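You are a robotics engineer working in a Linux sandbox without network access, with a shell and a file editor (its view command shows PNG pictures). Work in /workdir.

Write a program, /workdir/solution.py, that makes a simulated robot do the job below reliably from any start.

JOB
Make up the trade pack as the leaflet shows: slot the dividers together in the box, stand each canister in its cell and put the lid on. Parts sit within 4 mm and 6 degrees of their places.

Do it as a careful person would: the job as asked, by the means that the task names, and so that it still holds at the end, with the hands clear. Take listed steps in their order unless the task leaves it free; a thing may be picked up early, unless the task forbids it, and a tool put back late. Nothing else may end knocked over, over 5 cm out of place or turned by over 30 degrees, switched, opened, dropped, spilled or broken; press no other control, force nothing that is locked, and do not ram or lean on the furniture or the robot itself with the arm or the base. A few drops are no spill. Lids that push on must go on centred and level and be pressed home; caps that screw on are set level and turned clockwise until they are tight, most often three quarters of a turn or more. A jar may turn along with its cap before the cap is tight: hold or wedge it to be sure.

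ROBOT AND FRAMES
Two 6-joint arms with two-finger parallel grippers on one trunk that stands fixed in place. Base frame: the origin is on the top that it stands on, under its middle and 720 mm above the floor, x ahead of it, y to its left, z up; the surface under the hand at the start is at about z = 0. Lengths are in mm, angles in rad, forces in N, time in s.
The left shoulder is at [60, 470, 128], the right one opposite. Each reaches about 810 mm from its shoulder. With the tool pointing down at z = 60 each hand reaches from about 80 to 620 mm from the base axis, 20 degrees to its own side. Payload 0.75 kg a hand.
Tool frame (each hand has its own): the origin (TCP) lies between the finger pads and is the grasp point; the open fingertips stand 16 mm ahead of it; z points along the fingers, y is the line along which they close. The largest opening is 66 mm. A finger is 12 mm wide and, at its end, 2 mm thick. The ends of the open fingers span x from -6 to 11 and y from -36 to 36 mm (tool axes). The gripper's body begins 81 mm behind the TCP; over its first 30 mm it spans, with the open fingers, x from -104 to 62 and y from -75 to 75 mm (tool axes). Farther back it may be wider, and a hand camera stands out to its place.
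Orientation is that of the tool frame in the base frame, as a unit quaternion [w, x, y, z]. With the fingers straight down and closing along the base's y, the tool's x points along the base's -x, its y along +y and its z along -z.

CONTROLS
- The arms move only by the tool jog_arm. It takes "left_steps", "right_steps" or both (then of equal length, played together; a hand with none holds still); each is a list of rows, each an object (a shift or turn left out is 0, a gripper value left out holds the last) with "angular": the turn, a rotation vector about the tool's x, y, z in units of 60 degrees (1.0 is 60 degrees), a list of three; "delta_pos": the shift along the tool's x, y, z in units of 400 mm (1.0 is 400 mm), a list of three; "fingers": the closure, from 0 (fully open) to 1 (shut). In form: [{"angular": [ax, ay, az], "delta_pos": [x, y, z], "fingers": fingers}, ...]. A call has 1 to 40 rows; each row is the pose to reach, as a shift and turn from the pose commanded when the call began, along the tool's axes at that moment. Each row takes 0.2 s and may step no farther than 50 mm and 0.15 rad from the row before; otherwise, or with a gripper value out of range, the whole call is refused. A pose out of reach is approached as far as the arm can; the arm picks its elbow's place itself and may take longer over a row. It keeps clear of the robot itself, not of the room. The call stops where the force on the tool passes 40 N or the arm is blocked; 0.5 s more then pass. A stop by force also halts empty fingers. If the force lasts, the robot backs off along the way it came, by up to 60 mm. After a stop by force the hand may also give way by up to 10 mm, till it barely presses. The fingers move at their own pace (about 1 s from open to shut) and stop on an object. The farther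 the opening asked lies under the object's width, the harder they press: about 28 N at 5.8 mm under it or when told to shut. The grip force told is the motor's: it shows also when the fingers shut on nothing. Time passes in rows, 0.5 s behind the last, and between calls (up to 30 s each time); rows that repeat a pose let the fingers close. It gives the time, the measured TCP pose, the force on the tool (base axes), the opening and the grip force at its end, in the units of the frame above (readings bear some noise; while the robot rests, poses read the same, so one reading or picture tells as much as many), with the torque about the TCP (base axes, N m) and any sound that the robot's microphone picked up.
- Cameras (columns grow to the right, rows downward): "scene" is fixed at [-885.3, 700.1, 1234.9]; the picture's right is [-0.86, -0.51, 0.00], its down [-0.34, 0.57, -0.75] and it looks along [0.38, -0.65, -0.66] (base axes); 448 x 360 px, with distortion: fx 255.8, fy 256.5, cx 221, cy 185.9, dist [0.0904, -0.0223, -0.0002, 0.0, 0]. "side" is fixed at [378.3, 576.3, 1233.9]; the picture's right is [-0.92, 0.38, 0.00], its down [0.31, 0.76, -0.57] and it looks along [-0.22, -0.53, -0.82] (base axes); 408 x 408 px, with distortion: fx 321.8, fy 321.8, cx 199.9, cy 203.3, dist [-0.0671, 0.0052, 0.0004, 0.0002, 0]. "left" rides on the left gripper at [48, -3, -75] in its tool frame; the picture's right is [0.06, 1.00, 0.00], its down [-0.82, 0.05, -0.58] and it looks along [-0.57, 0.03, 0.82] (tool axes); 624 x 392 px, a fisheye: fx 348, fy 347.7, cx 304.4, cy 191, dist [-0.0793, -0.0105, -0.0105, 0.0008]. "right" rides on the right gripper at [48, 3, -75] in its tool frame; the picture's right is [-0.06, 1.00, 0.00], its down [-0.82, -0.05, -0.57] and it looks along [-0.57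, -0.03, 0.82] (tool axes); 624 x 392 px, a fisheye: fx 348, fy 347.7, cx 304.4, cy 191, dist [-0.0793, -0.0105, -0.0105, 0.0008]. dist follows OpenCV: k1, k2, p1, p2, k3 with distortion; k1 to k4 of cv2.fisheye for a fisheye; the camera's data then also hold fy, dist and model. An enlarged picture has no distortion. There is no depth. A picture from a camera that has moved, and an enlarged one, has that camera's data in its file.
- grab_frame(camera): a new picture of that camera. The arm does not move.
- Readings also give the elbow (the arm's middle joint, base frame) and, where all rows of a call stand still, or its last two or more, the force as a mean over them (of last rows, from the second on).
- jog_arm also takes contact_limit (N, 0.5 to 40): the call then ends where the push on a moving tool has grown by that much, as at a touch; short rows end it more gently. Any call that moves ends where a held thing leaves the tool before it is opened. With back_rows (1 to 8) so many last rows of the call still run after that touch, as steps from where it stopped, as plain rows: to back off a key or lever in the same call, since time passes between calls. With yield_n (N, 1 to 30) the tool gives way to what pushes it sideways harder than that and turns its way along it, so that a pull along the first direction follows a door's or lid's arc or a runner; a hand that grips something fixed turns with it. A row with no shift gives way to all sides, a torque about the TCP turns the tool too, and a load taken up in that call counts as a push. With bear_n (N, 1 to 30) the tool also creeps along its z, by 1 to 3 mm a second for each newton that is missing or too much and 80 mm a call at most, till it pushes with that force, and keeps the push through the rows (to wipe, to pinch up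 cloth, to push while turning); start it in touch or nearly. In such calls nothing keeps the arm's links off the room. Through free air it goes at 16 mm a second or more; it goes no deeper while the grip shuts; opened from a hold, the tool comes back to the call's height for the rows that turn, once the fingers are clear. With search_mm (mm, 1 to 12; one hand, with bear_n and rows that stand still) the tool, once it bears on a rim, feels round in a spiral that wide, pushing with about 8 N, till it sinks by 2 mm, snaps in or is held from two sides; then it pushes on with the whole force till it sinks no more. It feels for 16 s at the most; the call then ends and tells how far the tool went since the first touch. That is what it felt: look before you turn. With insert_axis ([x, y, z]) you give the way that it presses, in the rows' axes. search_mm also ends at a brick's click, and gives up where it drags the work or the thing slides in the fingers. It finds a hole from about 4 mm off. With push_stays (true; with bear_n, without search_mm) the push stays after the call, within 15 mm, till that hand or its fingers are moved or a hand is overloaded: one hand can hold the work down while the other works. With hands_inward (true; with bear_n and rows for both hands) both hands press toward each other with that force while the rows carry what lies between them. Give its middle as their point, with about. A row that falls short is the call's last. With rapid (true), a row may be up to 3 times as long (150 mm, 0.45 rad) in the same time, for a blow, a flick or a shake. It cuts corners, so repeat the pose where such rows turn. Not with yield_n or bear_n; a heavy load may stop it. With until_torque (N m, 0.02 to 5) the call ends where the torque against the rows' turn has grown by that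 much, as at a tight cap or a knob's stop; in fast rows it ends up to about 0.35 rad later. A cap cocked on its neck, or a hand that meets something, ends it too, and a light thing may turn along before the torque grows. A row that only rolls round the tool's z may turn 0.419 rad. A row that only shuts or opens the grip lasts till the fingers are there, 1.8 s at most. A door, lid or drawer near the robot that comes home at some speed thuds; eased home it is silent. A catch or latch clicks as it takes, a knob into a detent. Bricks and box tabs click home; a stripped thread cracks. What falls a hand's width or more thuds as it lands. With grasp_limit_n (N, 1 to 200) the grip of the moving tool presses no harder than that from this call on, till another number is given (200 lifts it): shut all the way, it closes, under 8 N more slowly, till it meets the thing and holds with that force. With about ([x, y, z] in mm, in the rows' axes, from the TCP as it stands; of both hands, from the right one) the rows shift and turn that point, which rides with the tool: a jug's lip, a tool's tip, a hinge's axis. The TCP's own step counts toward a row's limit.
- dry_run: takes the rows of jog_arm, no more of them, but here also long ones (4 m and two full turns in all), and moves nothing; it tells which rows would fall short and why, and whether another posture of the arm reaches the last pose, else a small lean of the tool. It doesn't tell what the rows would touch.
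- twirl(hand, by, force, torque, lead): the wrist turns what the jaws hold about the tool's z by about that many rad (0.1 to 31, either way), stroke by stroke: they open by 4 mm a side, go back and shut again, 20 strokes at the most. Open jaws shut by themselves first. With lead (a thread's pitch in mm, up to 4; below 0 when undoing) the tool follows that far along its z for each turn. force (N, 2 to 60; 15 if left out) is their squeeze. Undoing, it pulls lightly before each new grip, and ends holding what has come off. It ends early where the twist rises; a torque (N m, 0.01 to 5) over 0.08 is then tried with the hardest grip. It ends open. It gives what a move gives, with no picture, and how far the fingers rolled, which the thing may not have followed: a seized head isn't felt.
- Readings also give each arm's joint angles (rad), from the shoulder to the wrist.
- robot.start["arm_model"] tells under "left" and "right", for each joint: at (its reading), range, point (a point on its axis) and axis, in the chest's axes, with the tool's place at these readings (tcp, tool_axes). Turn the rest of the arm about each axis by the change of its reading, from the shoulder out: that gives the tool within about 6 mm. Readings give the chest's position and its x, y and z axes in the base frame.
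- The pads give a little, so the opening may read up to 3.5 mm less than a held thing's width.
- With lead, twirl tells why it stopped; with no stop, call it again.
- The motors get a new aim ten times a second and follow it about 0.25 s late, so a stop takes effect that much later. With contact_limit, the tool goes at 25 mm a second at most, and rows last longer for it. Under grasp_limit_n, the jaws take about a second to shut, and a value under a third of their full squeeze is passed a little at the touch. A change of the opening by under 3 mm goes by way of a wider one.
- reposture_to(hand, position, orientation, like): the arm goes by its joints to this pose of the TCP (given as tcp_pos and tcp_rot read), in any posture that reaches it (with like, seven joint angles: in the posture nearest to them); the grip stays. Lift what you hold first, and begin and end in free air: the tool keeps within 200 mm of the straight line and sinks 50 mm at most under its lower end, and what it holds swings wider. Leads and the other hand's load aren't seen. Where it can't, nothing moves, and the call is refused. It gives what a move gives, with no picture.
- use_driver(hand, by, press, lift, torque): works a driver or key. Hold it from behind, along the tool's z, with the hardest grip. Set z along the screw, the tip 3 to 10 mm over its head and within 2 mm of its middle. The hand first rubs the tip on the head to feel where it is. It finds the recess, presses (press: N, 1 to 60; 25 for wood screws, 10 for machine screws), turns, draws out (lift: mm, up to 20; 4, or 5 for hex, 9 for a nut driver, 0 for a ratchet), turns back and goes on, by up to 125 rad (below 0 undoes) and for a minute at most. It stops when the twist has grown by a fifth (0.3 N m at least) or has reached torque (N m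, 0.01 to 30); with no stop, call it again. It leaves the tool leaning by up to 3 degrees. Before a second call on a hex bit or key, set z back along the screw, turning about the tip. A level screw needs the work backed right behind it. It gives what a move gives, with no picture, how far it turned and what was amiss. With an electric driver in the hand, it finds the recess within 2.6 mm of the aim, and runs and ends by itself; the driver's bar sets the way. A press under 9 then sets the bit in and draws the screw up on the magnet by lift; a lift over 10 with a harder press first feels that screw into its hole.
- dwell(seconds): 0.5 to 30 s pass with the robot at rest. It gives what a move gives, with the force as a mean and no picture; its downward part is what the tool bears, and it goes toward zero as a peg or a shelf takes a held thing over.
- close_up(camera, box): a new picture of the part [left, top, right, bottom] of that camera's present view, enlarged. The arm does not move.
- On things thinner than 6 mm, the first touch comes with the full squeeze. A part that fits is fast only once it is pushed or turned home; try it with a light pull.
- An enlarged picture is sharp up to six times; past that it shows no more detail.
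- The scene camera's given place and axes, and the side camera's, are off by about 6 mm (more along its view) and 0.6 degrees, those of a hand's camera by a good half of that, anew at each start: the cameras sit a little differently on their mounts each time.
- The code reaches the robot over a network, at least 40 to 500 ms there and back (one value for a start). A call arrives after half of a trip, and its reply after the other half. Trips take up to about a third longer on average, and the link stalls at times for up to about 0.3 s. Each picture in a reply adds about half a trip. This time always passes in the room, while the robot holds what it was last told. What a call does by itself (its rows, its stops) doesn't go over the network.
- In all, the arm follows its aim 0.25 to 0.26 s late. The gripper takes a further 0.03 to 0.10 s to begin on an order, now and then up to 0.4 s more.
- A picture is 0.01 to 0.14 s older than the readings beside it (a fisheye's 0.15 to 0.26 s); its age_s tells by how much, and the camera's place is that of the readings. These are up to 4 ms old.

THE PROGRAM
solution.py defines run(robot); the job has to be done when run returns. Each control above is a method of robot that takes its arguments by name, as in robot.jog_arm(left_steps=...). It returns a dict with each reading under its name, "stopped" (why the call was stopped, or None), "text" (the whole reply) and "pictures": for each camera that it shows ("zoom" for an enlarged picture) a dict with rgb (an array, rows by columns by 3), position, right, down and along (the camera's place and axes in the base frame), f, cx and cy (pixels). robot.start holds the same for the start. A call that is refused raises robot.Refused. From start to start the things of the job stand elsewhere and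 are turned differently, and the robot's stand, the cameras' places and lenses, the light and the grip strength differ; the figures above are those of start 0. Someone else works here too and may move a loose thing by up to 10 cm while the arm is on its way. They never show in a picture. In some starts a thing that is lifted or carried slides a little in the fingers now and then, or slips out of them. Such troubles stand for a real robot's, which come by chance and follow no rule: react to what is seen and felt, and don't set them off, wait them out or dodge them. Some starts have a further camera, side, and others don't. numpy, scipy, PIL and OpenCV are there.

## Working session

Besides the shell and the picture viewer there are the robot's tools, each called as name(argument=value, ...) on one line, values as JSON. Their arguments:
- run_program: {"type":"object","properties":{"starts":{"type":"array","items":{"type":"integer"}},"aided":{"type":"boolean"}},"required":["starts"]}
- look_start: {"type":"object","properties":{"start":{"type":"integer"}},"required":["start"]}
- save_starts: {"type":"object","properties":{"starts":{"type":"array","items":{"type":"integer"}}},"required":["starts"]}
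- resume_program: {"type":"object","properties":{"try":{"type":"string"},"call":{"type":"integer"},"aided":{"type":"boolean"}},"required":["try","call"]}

Start 0 reads:
clock: 0.0
left_tcp_pos: [333.6, 113.2, 223.9]
left_tcp_rot: [-0.005, 0.003, 1.0, 0.007]
left_ft_force: [0.7, -0.7, 0.0]
left_moment: [0.01, -0.01, 0.0]
left_grip_width: 66.0
left_gripper_force: 0.1
left_joint angles: [0.916, 0.333, 0.0, 1.133, 0.0, 1.693, 0.909]
left_elbow: [154.2, 344.2, 392.9]
right_tcp_pos: [331.6, -122.0, 224.0]
right_tcp_rot: [-0.004, -0.002, 1.0, -0.006]
right_ft_force: [0.0, -0.7, 0.7]
right_moment: [-0.02, -0.01, 0.01]
right_grip_width: 65.7
right_gripper_force: 0.1
right_joint angles: [0.908, 0.3, 0.0, 1.182, 0.0, 1.676, 0.904]
right_elbow: [147.1, -352.7, 394.8]
chest position: [0.1, 0.0, 127.9]
chest axes: [[1.0, -0.0002, 0.0], [0.0002, 1.0, 0.0], [0.0, 0.0, 1.0]]
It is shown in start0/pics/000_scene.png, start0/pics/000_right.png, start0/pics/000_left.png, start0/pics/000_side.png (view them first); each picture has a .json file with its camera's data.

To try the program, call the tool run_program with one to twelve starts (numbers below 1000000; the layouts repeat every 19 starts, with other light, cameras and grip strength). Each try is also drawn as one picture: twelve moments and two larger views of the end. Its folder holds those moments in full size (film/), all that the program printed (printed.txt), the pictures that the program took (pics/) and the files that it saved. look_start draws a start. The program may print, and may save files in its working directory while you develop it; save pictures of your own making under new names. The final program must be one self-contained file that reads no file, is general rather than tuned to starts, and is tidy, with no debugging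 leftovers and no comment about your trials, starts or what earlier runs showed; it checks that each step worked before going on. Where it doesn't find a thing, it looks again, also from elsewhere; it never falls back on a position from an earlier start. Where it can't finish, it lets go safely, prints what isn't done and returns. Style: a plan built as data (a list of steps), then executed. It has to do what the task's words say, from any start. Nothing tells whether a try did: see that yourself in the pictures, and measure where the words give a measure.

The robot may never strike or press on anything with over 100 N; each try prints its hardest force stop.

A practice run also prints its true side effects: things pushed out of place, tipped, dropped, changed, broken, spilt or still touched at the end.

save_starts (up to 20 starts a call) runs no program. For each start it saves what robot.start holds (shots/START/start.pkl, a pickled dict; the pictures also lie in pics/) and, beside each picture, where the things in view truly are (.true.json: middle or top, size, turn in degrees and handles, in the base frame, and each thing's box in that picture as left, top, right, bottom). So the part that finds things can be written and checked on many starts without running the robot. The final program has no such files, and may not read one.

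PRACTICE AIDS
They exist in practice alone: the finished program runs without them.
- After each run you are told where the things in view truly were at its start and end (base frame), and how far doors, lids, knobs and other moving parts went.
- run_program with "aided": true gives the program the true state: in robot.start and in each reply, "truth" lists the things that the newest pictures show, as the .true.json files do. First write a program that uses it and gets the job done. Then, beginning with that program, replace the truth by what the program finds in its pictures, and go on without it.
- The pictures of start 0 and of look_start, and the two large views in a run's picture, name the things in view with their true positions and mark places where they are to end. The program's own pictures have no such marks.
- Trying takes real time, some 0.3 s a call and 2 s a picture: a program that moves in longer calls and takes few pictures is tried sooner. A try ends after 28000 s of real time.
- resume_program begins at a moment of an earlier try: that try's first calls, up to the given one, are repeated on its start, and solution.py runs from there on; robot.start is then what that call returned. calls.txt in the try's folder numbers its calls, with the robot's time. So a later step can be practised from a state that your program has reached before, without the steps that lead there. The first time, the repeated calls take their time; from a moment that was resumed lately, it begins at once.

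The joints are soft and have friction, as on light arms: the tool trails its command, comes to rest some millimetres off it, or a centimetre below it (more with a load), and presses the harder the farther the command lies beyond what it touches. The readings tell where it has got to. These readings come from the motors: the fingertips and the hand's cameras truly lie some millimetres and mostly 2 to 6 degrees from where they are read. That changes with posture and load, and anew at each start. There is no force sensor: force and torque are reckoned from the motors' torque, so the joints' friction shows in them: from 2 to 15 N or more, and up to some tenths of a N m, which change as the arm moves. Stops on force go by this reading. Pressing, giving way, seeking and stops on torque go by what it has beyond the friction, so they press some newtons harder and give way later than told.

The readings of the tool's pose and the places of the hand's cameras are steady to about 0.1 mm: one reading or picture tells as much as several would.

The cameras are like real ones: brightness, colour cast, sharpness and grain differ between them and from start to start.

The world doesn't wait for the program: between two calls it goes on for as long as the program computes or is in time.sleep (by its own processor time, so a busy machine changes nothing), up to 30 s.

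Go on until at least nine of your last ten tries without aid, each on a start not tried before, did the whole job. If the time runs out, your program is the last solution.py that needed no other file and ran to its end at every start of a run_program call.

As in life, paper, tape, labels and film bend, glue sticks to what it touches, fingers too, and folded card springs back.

```bash
cd /workdir; ls -laR . | head -50; cat start0/pics/*.json; nproc; free -g; python3 -c "import cv2, scipy, numpy; print(cv2.__version__, scipy.__version__, numpy.__version__)"; python3 --version
```

```text
.:
total 16
drwxr-xr-x  4 agent agent 4096 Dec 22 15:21 .
drwxr-xr-x 22 root  root  4096 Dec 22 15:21 ..
drwxr-xr-x  2 agent agent 4096 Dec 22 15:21 pics
drwxr-xr-x  3 agent agent 4096 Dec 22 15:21 start0

./pics:
total 8
drwxr-xr-x 2 agent agent 4096 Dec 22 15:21 .
drwxr-xr-x 4 agent agent 4096 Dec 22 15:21 ..

./start0:
total 12
drwxr-xr-x 3 agent agent 4096 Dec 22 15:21 .
drwxr-xr-x 4 agent agent 4096 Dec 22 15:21 ..
drwxr-xr-x 2 agent agent 4096 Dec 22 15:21 pics

./start0/pics:
total 1144
drwxr-xr-x 2 agent agent   4096 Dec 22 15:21 .
drwxr-xr-x 3 agent agent   4096 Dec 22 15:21 ..
-rw-r--r-- 1 agent agent    272 Jan  1  1970 000_left.json
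-rw-r--r-- 1 agent agent 321132 Jan  1  1970 000_left.png
-rw-r--r-- 1 agent agent    275 Jan  1  1970 000_right.json
-rw-r--r-- 1 agent agent 312093 Jan  1  1970 000_right.png
-rw-r--r-- 1 agent agent    274 Jan  1  1970 000_scene.json
-rw-r--r-- 1 agent agent 244492 Jan  1  1970 000_scene.png
-rw-r--r-- 1 agent agent    274 Jan  1  1970 000_side.json
-rw-r--r-- 1 agent agent 258302 Jan  1  1970 000_side.png
{"position": [286.0, 109.3, 297.7], "right": [-0.0526, 0.9985, 0.0157], "down": [0.8238, 0.0345, 0.5659], "along": [0.5645, 0.0427, -0.8244], "f": 348.0, "cx": 304.4, "cy": 191.0, "fy": 347.7, "dist": [-0.0793, -0.0105, -0.0105, 0.0008], "model": "fisheye", "age_s": 0.16}{"position": [283.0, -118.0, 298.9], "right": [0.0577, 0.9982, -0.0109], "down": [0.8231, -0.0415, 0.5665], "along": [0.5651, -0.0417, -0.824], "f": 348.0, "cx": 304.4, "cy": 191.0, "fy": 347.7, "dist": [-0.0793, -0.0105, -0.0105, 0.0008], "model": "fisheye", "age_s": 0.189}{"position": [-885.3, 700.1, 1234.9], "right": [-0.8615, -0.5077, 0.0], "down": [-0.3353, 0.5691, -0.7508], "along": [0.3812, -0.6468, -0.6605], "f": 255.8, "cx": 221.0, "cy": 185.9, "fy": 256.5, "dist": [0.0904, -0.0223, -0.0002, 0.0, 0], "model": "radial", "age_s": 0.128}{"position": [378.3, 576.3, 1233.9], "right": [-0.9244, 0.3815, 0.0], "down": [0.3134, 0.7593, -0.5703], "along": [-0.2176, -0.5272, -0.8214], "f": 321.8, "cx": 199.9, "cy": 203.3, "fy": 321.8, "dist": [-0.0671, 0.0052, 0.0004, 0.0002, 0], "model": "radial", "age_s": 0.131}2
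               total        used        free      shared  buff/cache   available
Mem:               3           0           3           0           0           3
Swap:              0           0           0
4.12.0 1.16.1 2.3.5
Python 3.13.15
```

View /workdir/start0/pics/000_scene.png

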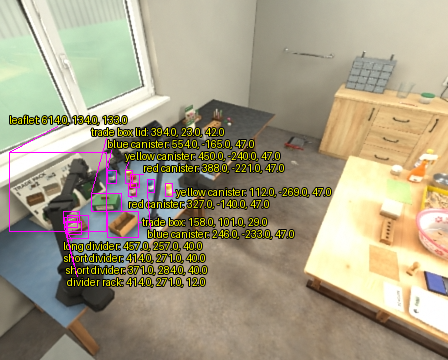

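View /workdir/start0/pics/000_right.png

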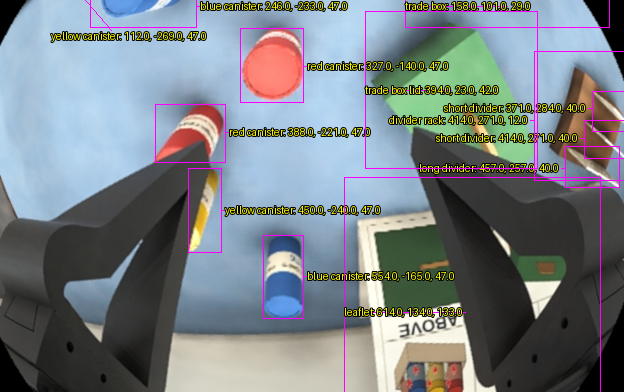

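View /workdir/start0/pics/000_left.png

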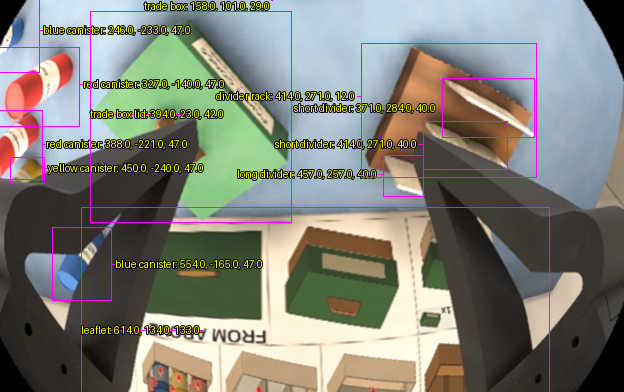

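View /workdir/start0/pics/000_side.png

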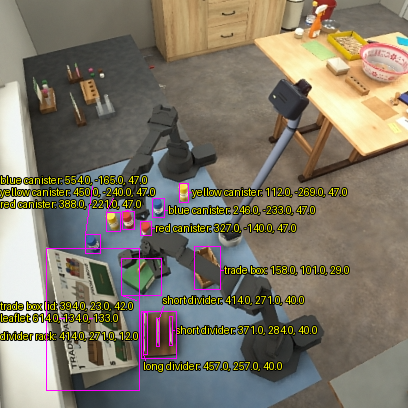

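save_starts(starts=[0,1,2,3,4,5,6,7,8,9,10,11,12,13,14,15,16,17,18,19])

```text
shots/0: start.pkl, pics/000_scene.true.json, pics/000_right.true.json, pics/000_left.true.json, pics/000_side.true.json
shots/1: start.pkl, pics/000_scene.true.json, pics/000_right.true.json, pics/000_left.true.json, pics/000_side.true.json
shots/2: start.pkl, pics/000_scene.true.json, pics/000_right.true.json, pics/000_left.true.json, pics/000_side.true.json
shots/3: start.pkl, pics/000_scene.true.json, pics/000_right.true.json, pics/000_left.true.json, pics/000_side.true.json
shots/4: start.pkl, pics/000_scene.true.json, pics/000_right.true.json, pics/000_left.true.json, pics/000_side.true.json
shots/5: start.pkl, pics/000_scene.true.json, pics/000_right.true.json, pics/000_left.true.json, pics/000_side.true.json
shots/6: start.pkl, pics/000_scene.true.json, pics/000_right.true.json, pics/000_left.true.json, pics/000_side.true.json
shots/7: start.pkl, pics/000_scene.true.json, pics/000_right.true.json, pics/000_left.true.json, pics/000_side.true.json
shots/8: start.pkl, pics/000_scene.true.json, pics/000_right.true.json, pics/000_left.true.json, pics/000_side.true.json
shots/9: start.pkl, pics/000_scene.true.json, pics/000_right.true.json, pics/000_left.true.json, pics/000_side.true.json
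shots/10: start.pkl, pics/000_scene.true.json, pics/000_right.true.json, pics/000_left.true.json, pics/000_side.true.json
shots/11: start.pkl, pics/000_scene.true.json, pics/000_right.true.json, pics/000_left.true.json, pics/000_side.true.json
shots/12: start.pkl, pics/000_scene.true.json, pics/000_right.true.json, pics/000_left.true.json, pics/000_side.true.json
shots/13: start.pkl, pics/000_scene.true.json, pics/000_right.true.json, pics/000_left.true.json, pics/000_side.true.json
shots/14: start.pkl, pics/000_scene.true.json, pics/000_right.true.json, pics/000_left.true.json, pics/000_side.true.json
shots/15: start.pkl, pics/000_scene.true.json, pics/000_right.true.json, pics/000_left.true.json, pics/000_side.true.json
shots/16: start.pkl, pics/000_scene.true.json, pics/000_right.true.json, pics/000_left.true.json, pics/000_side.true.json
shots/17: start.pkl, pics/000_scene.true.json, pics/000_right.true.json, pics/000_left.true.json, pics/000_side.true.json
shots/18: start.pkl, pics/000_scene.true.json, pics/000_right.true.json, pics/000_left.true.json, pics/000_side.true.json
shots/19: start.pkl, pics/000_scene.true.json, pics/000_right.true.json, pics/000_left.true.json, pics/000_side.true.json
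```

```bash
cd /workdir; ls -R shots/0 shots/1; cat shots/0/pics/000_scene.true.json; echo; python3 -c "
import pickle
s=pickle.load(open('shots/0/start.pkl','rb'))
for k,v in s.items():
    if k=='pictures':
        for c,p in v.items(): print(c,{a:(b if a!='rgb' else b.shape) for a,b in p.items()})
    else: print(k,':',v)
"
```

```text
shots/0:
pics
start.pkl

shots/0/pics:
000_left.json
000_left.png
000_left.true.json
000_right.json
000_right.png
000_right.true.json
000_scene.json
000_scene.png
000_scene.true.json
000_side.json
000_side.png
000_side.true.json

shots/1:
pics
start.pkl

shots/1/pics:
000_left.json
000_left.png
000_left.true.json
000_right.json
000_right.png
000_right.true.json
000_scene.json
000_scene.png
000_scene.true.json
000_side.json
000_side.png
000_side.true.json
{"time_s": 0.0, "things": [{"name": "trade box", "centre": [158.0, 101.0, 29.0], "size": [138.0, 93.0, 58.0], "yaw": 93.0, "tilt": 0, "foot_top_z": [0.0, 58.0], "box": [107, 211, 138, 237]}, {"name": "long divider", "centre": [457.0, 257.0, 40.0], "size": [131.0, 3.0, 68.0], "yaw": -108.0, "tilt": 0, "foot_top_z": [6.0, 74.0], "box": [63, 211, 79, 222]}, {"name": "short divider", "centre": [414.0, 271.0, 40.0], "size": [86.0, 3.0, 68.0], "yaw": -108.0, "tilt": 0, "foot_top_z": [6.0, 74.0], "box": [64, 217, 77, 227]}, {"name": "short divider", "centre": [371.0, 284.0, 40.0], "size": [86.0, 3.0, 68.0], "yaw": -108.0, "tilt": 0, "foot_top_z": [6.0, 74.0], "box": [66, 221, 81, 234]}, {"name": "red canister", "centre": [327.0, -140.0, 47.0], "size": [38.0, 38.0, 94.0], "yaw": 7.0, "tilt": 0, "foot_top_z": [0.0, 94.0], "box": [128, 183, 136, 196]}, {"name": "red canister", "centre": [388.0, -221.0, 47.0], "size": [38.0, 38.0, 94.0], "yaw": -35.0, "tilt": 0, "foot_top_z": [0.0, 94.0], "box":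 [130, 174, 139, 187]}, {"name": "yellow canister", "centre": [450.0, -240.0, 47.0], "size": [38.0, 38.0, 94.0], "yaw": 0.0, "tilt": 0, "foot_top_z": [0.0, 94.0], "box": [125, 170, 132, 183]}, {"name": "yellow canister", "centre": [112.0, -269.0, 47.0], "size": [38.0, 38.0, 94.0], "yaw": 16.0, "tilt": 0, "foot_top_z": [0.0, 94.0], "box": [165, 183, 172, 196]}, {"name": "blue canister", "centre": [554.0, -165.0, 47.0], "size": [38.0, 38.0, 94.0], "yaw": -80.0, "tilt": 0, "foot_top_z": [0.0, 94.0], "box": [107, 170, 116, 183]}, {"name": "blue canister", "centre": [246.0, -233.0, 47.0], "size": [38.0, 38.0, 94.0], "yaw": 27.0, "tilt": 0, "foot_top_z": [0.0, 94.0], "box": [147, 179, 154, 192]}, {"name": "trade box lid", "centre": [394.0, 23.0, 42.0], "size": [146.0, 101.0, 84.0], "yaw": -144.0, "tilt": 0, "foot_top_z": [0.0, 84.0], "box": [91, 193, 121, 211]}, {"name": "divider rack", "centre": [414.0, 271.0, 12.0], "size": [150.0, 120.0, 24.0], "yaw": -108.0, "tilt": 0, "foot_top_z": [0.0, 24.0], "box": [67, 215, 88, 238]}, {"name": "leaflet", "centre": [614.0, 134.0, 133.0], "size": [420.0, 193.0, 265.0], "yaw": -89.0, "tilt": 0, "foot_top_z": [0.0, 265.0], "box": [9, 152, 106, 231]}]}
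stopped : None
text : clock: 0.0
left_tcp_pos: [333.6, 113.2, 223.9]
left_tcp_rot: [-0.005, 0.003, 1.0, 0.007]
left_ft_force: [0.7, -0.7, 0.0]
left_moment: [0.01, -0.01, 0.0]
left_grip_width: 66.0
left_gripper_force: 0.1
left_joint angles: [0.916, 0.333, 0.0, 1.133, 0.0, 1.693, 0.909]
left_elbow: [154.2, 344.2, 392.9]
right_tcp_pos: [331.6, -122.0, 224.0]
right_tcp_rot: [-0.004, -0.002, 1.0, -0.006]
right_ft_force: [0.0, -0.7, 0.7]
right_moment: [-0.02, -0.01, 0.01]
right_grip_width: 65.7
right_gripper_force: 0.1
right_joint angles: [0.908, 0.3, 0.0, 1.182, 0.0, 1.676, 0.904]
right_elbow: [147.1, -352.7, 394.8]
chest position: [0.1, 0.0, 127.9]
chest axes: [[1.0, -0.0002, 0.0], [0.0002, 1.0, 0.0], [0.0, 0.0, 1.0]]
clock : 0.0
left_tcp_pos : [333.6, 113.2, 223.9]
left_tcp_rot : [-0.005, 0.003, 1.0, 0.007]
left_ft_force : [0.7, -0.7, 0.0]
left_moment : [0.01, -0.01, 0.0]
left_grip_width : 66.0
left_gripper_force : 0.1
left_joint angles : [0.916, 0.333, 0.0, 1.133, 0.0, 1.693, 0.909]
left_elbow : [154.2, 344.2, 392.9]
right_tcp_pos : [331.6, -122.0, 224.0]
right_tcp_rot : [-0.004, -0.002, 1.0, -0.006]
right_ft_force : [0.0, -0.7, 0.7]
right_moment : [-0.02, -0.01, 0.01]
right_grip_width : 65.7
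right_gripper_force : 0.1
right_joint angles : [0.908, 0.3, 0.0, 1.182, 0.0, 1.676, 0.904]
right_elbow : [147.1, -352.7, 394.8]
chest position : [0.1, 0.0, 127.9]
chest axes : [[1.0, -0.0002, 0.0], [0.0002, 1.0, 0.0], [0.0, 0.0, 1.0]]
scene {'position': array([-885.3,  700.1, 1234.9]), 'right': array([-0.8615, -0.5077,  0.    ]), 'down': array([-0.3353,  0.5691, -0.7508]), 'along': array([ 0.3812, -0.6468, -0.6605]), 'f': 255.8, 'cx': 221.0, 'cy': 185.9, 'fy': 256.5, 'dist': array([ 0.0904, -0.0223, -0.0002,  0.    ,  0.    ]), 'model': 'radial', 'age_s': 0.128, 'rgb': (360, 448, 3)}
right {'position': array([ 283. , -118. ,  298.9]), 'right': array([ 0.0577,  0.9982, -0.0109]), 'down': array([ 0.8231, -0.0415,  0.5665]), 'along': array([ 0.5651, -0.0417, -0.824 ]), 'f': 348.0, 'cx': 304.4, 'cy': 191.0, 'fy': 347.7, 'dist': array([-0.0793, -0.0105, -0.0105,  0.0008]), 'model': 'fisheye', 'age_s': 0.189, 'rgb': (392, 624, 3)}
left {'position': array([286. , 109.3, 297.7]), 'right': array([-0.0526,  0.9985,  0.0157]), 'down': array([0.8238, 0.0345, 0.5659]), 'along': array([ 0.5645,  0.0427, -0.8244]), 'f': 348.0, 'cx': 304.4, 'cy': 191.0, 'fy': 347.7, 'dist': array([-0.0793, -0.0105, -0.0105,  0.0008]), 'model': 'fisheye', 'age_s': 0.16, 'rgb': (392, 624, 3)}
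side {'position': array([ 378.3,  576.3, 1233.9]), 'right': array([-0.9244,  0.3815,  0.    ]), 'down': array([ 0.3134,  0.7593, -0.5703]), 'along': array([-0.2176, -0.5272, -0.8214]), 'f': 321.8, 'cx': 199.9, 'cy': 203.3, 'fy': 321.8, 'dist': array([-0.0671,  0.0052,  0.0004,  0.0002,  0.    ]), 'model': 'radial', 'age_s': 0.131, 'rgb': (408, 408, 3)}
arm_model : {'left': {'at': [0.91665, 0.33371, 0.0, 1.1322, 0.0, 1.69314, 0.91001], 'range': [[-3.05433, 3.05433], [-1.81514, 1.22173], [0.0, 0.0], [0.03491, 3.10669], [-3.05433, 3.05433], [-1.8326, 2.19911], [-3.05433, 3.05433]], 'point': [[60.0, 470.0, -48.0], [60.0, 470.0, 0.0], [60.0, 470.0, 0.0], [154.0, 347.4, 264.0], [275.1, 189.5, 284.9], [335.6, 110.6, 295.4], [334.5, 112.1, 190.7]], 'axis': [[0.0, 0.0, -1.0], [0.7935, 0.6085, 0.0], [0.0, 0.0, 0.0], [0.7935, 0.6085, 0.0], [-0.6052, 0.7892, -0.1047], [0.7935, 0.6085, 0.0], [0.0106, -0.0139, 0.9998]], 'slides': [False, False, False, False, False, False, False], 'tcp': [333.5, 113.4, 95.7], 'tool_axes': [[-0.9999, 0.0057, 0.0099], [0.0059, 0.9999, 0.0138], [-0.0099, 0.0139, -0.9999]]}, 'right': {'at': [0.90827, 0.30002, 0.0, 1.18089, 0.0007, 1.67587, 0.90408], 'range': [[-3.05433, 3.05433], [-1.81514, 1.22173], [0.0, 0.0], [0.03491, 3.10669], [-3.05433, 3.05433], [-1.8326, 2.19911], [-3.05433, 3.05433]], 'point': [[60.0, -470.0, -48.0], [60.0, -470.0, 0.0], [60.0, -470.0, 0.0], [149.5, -355.2, 269.0], [272.1, -198.2, 287.0], [333.3, -119.6, 295.9], [332.3, -120.9, 191.2]], 'axis': [[0.0, 0.0, 1.0], [-0.7885, 0.6151, 0.0], [0.0, 0.0, 0.0], [-0.7885, 0.6151, 0.0], [0.6126, 0.7853, 0.0897], [-0.7885, 0.615, 0.0007], [-0.0099, -0.0116, -0.9999]], 'slides': [False, False, False, False, False, False, False], 'tcp': [331.4, -122.0, 96.2], 'tool_axes': [[-1.0, -0.0034, 0.0091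], [-0.0035, 0.9999, -0.0115], [-0.0091, -0.0116, -0.9999]]}}
```

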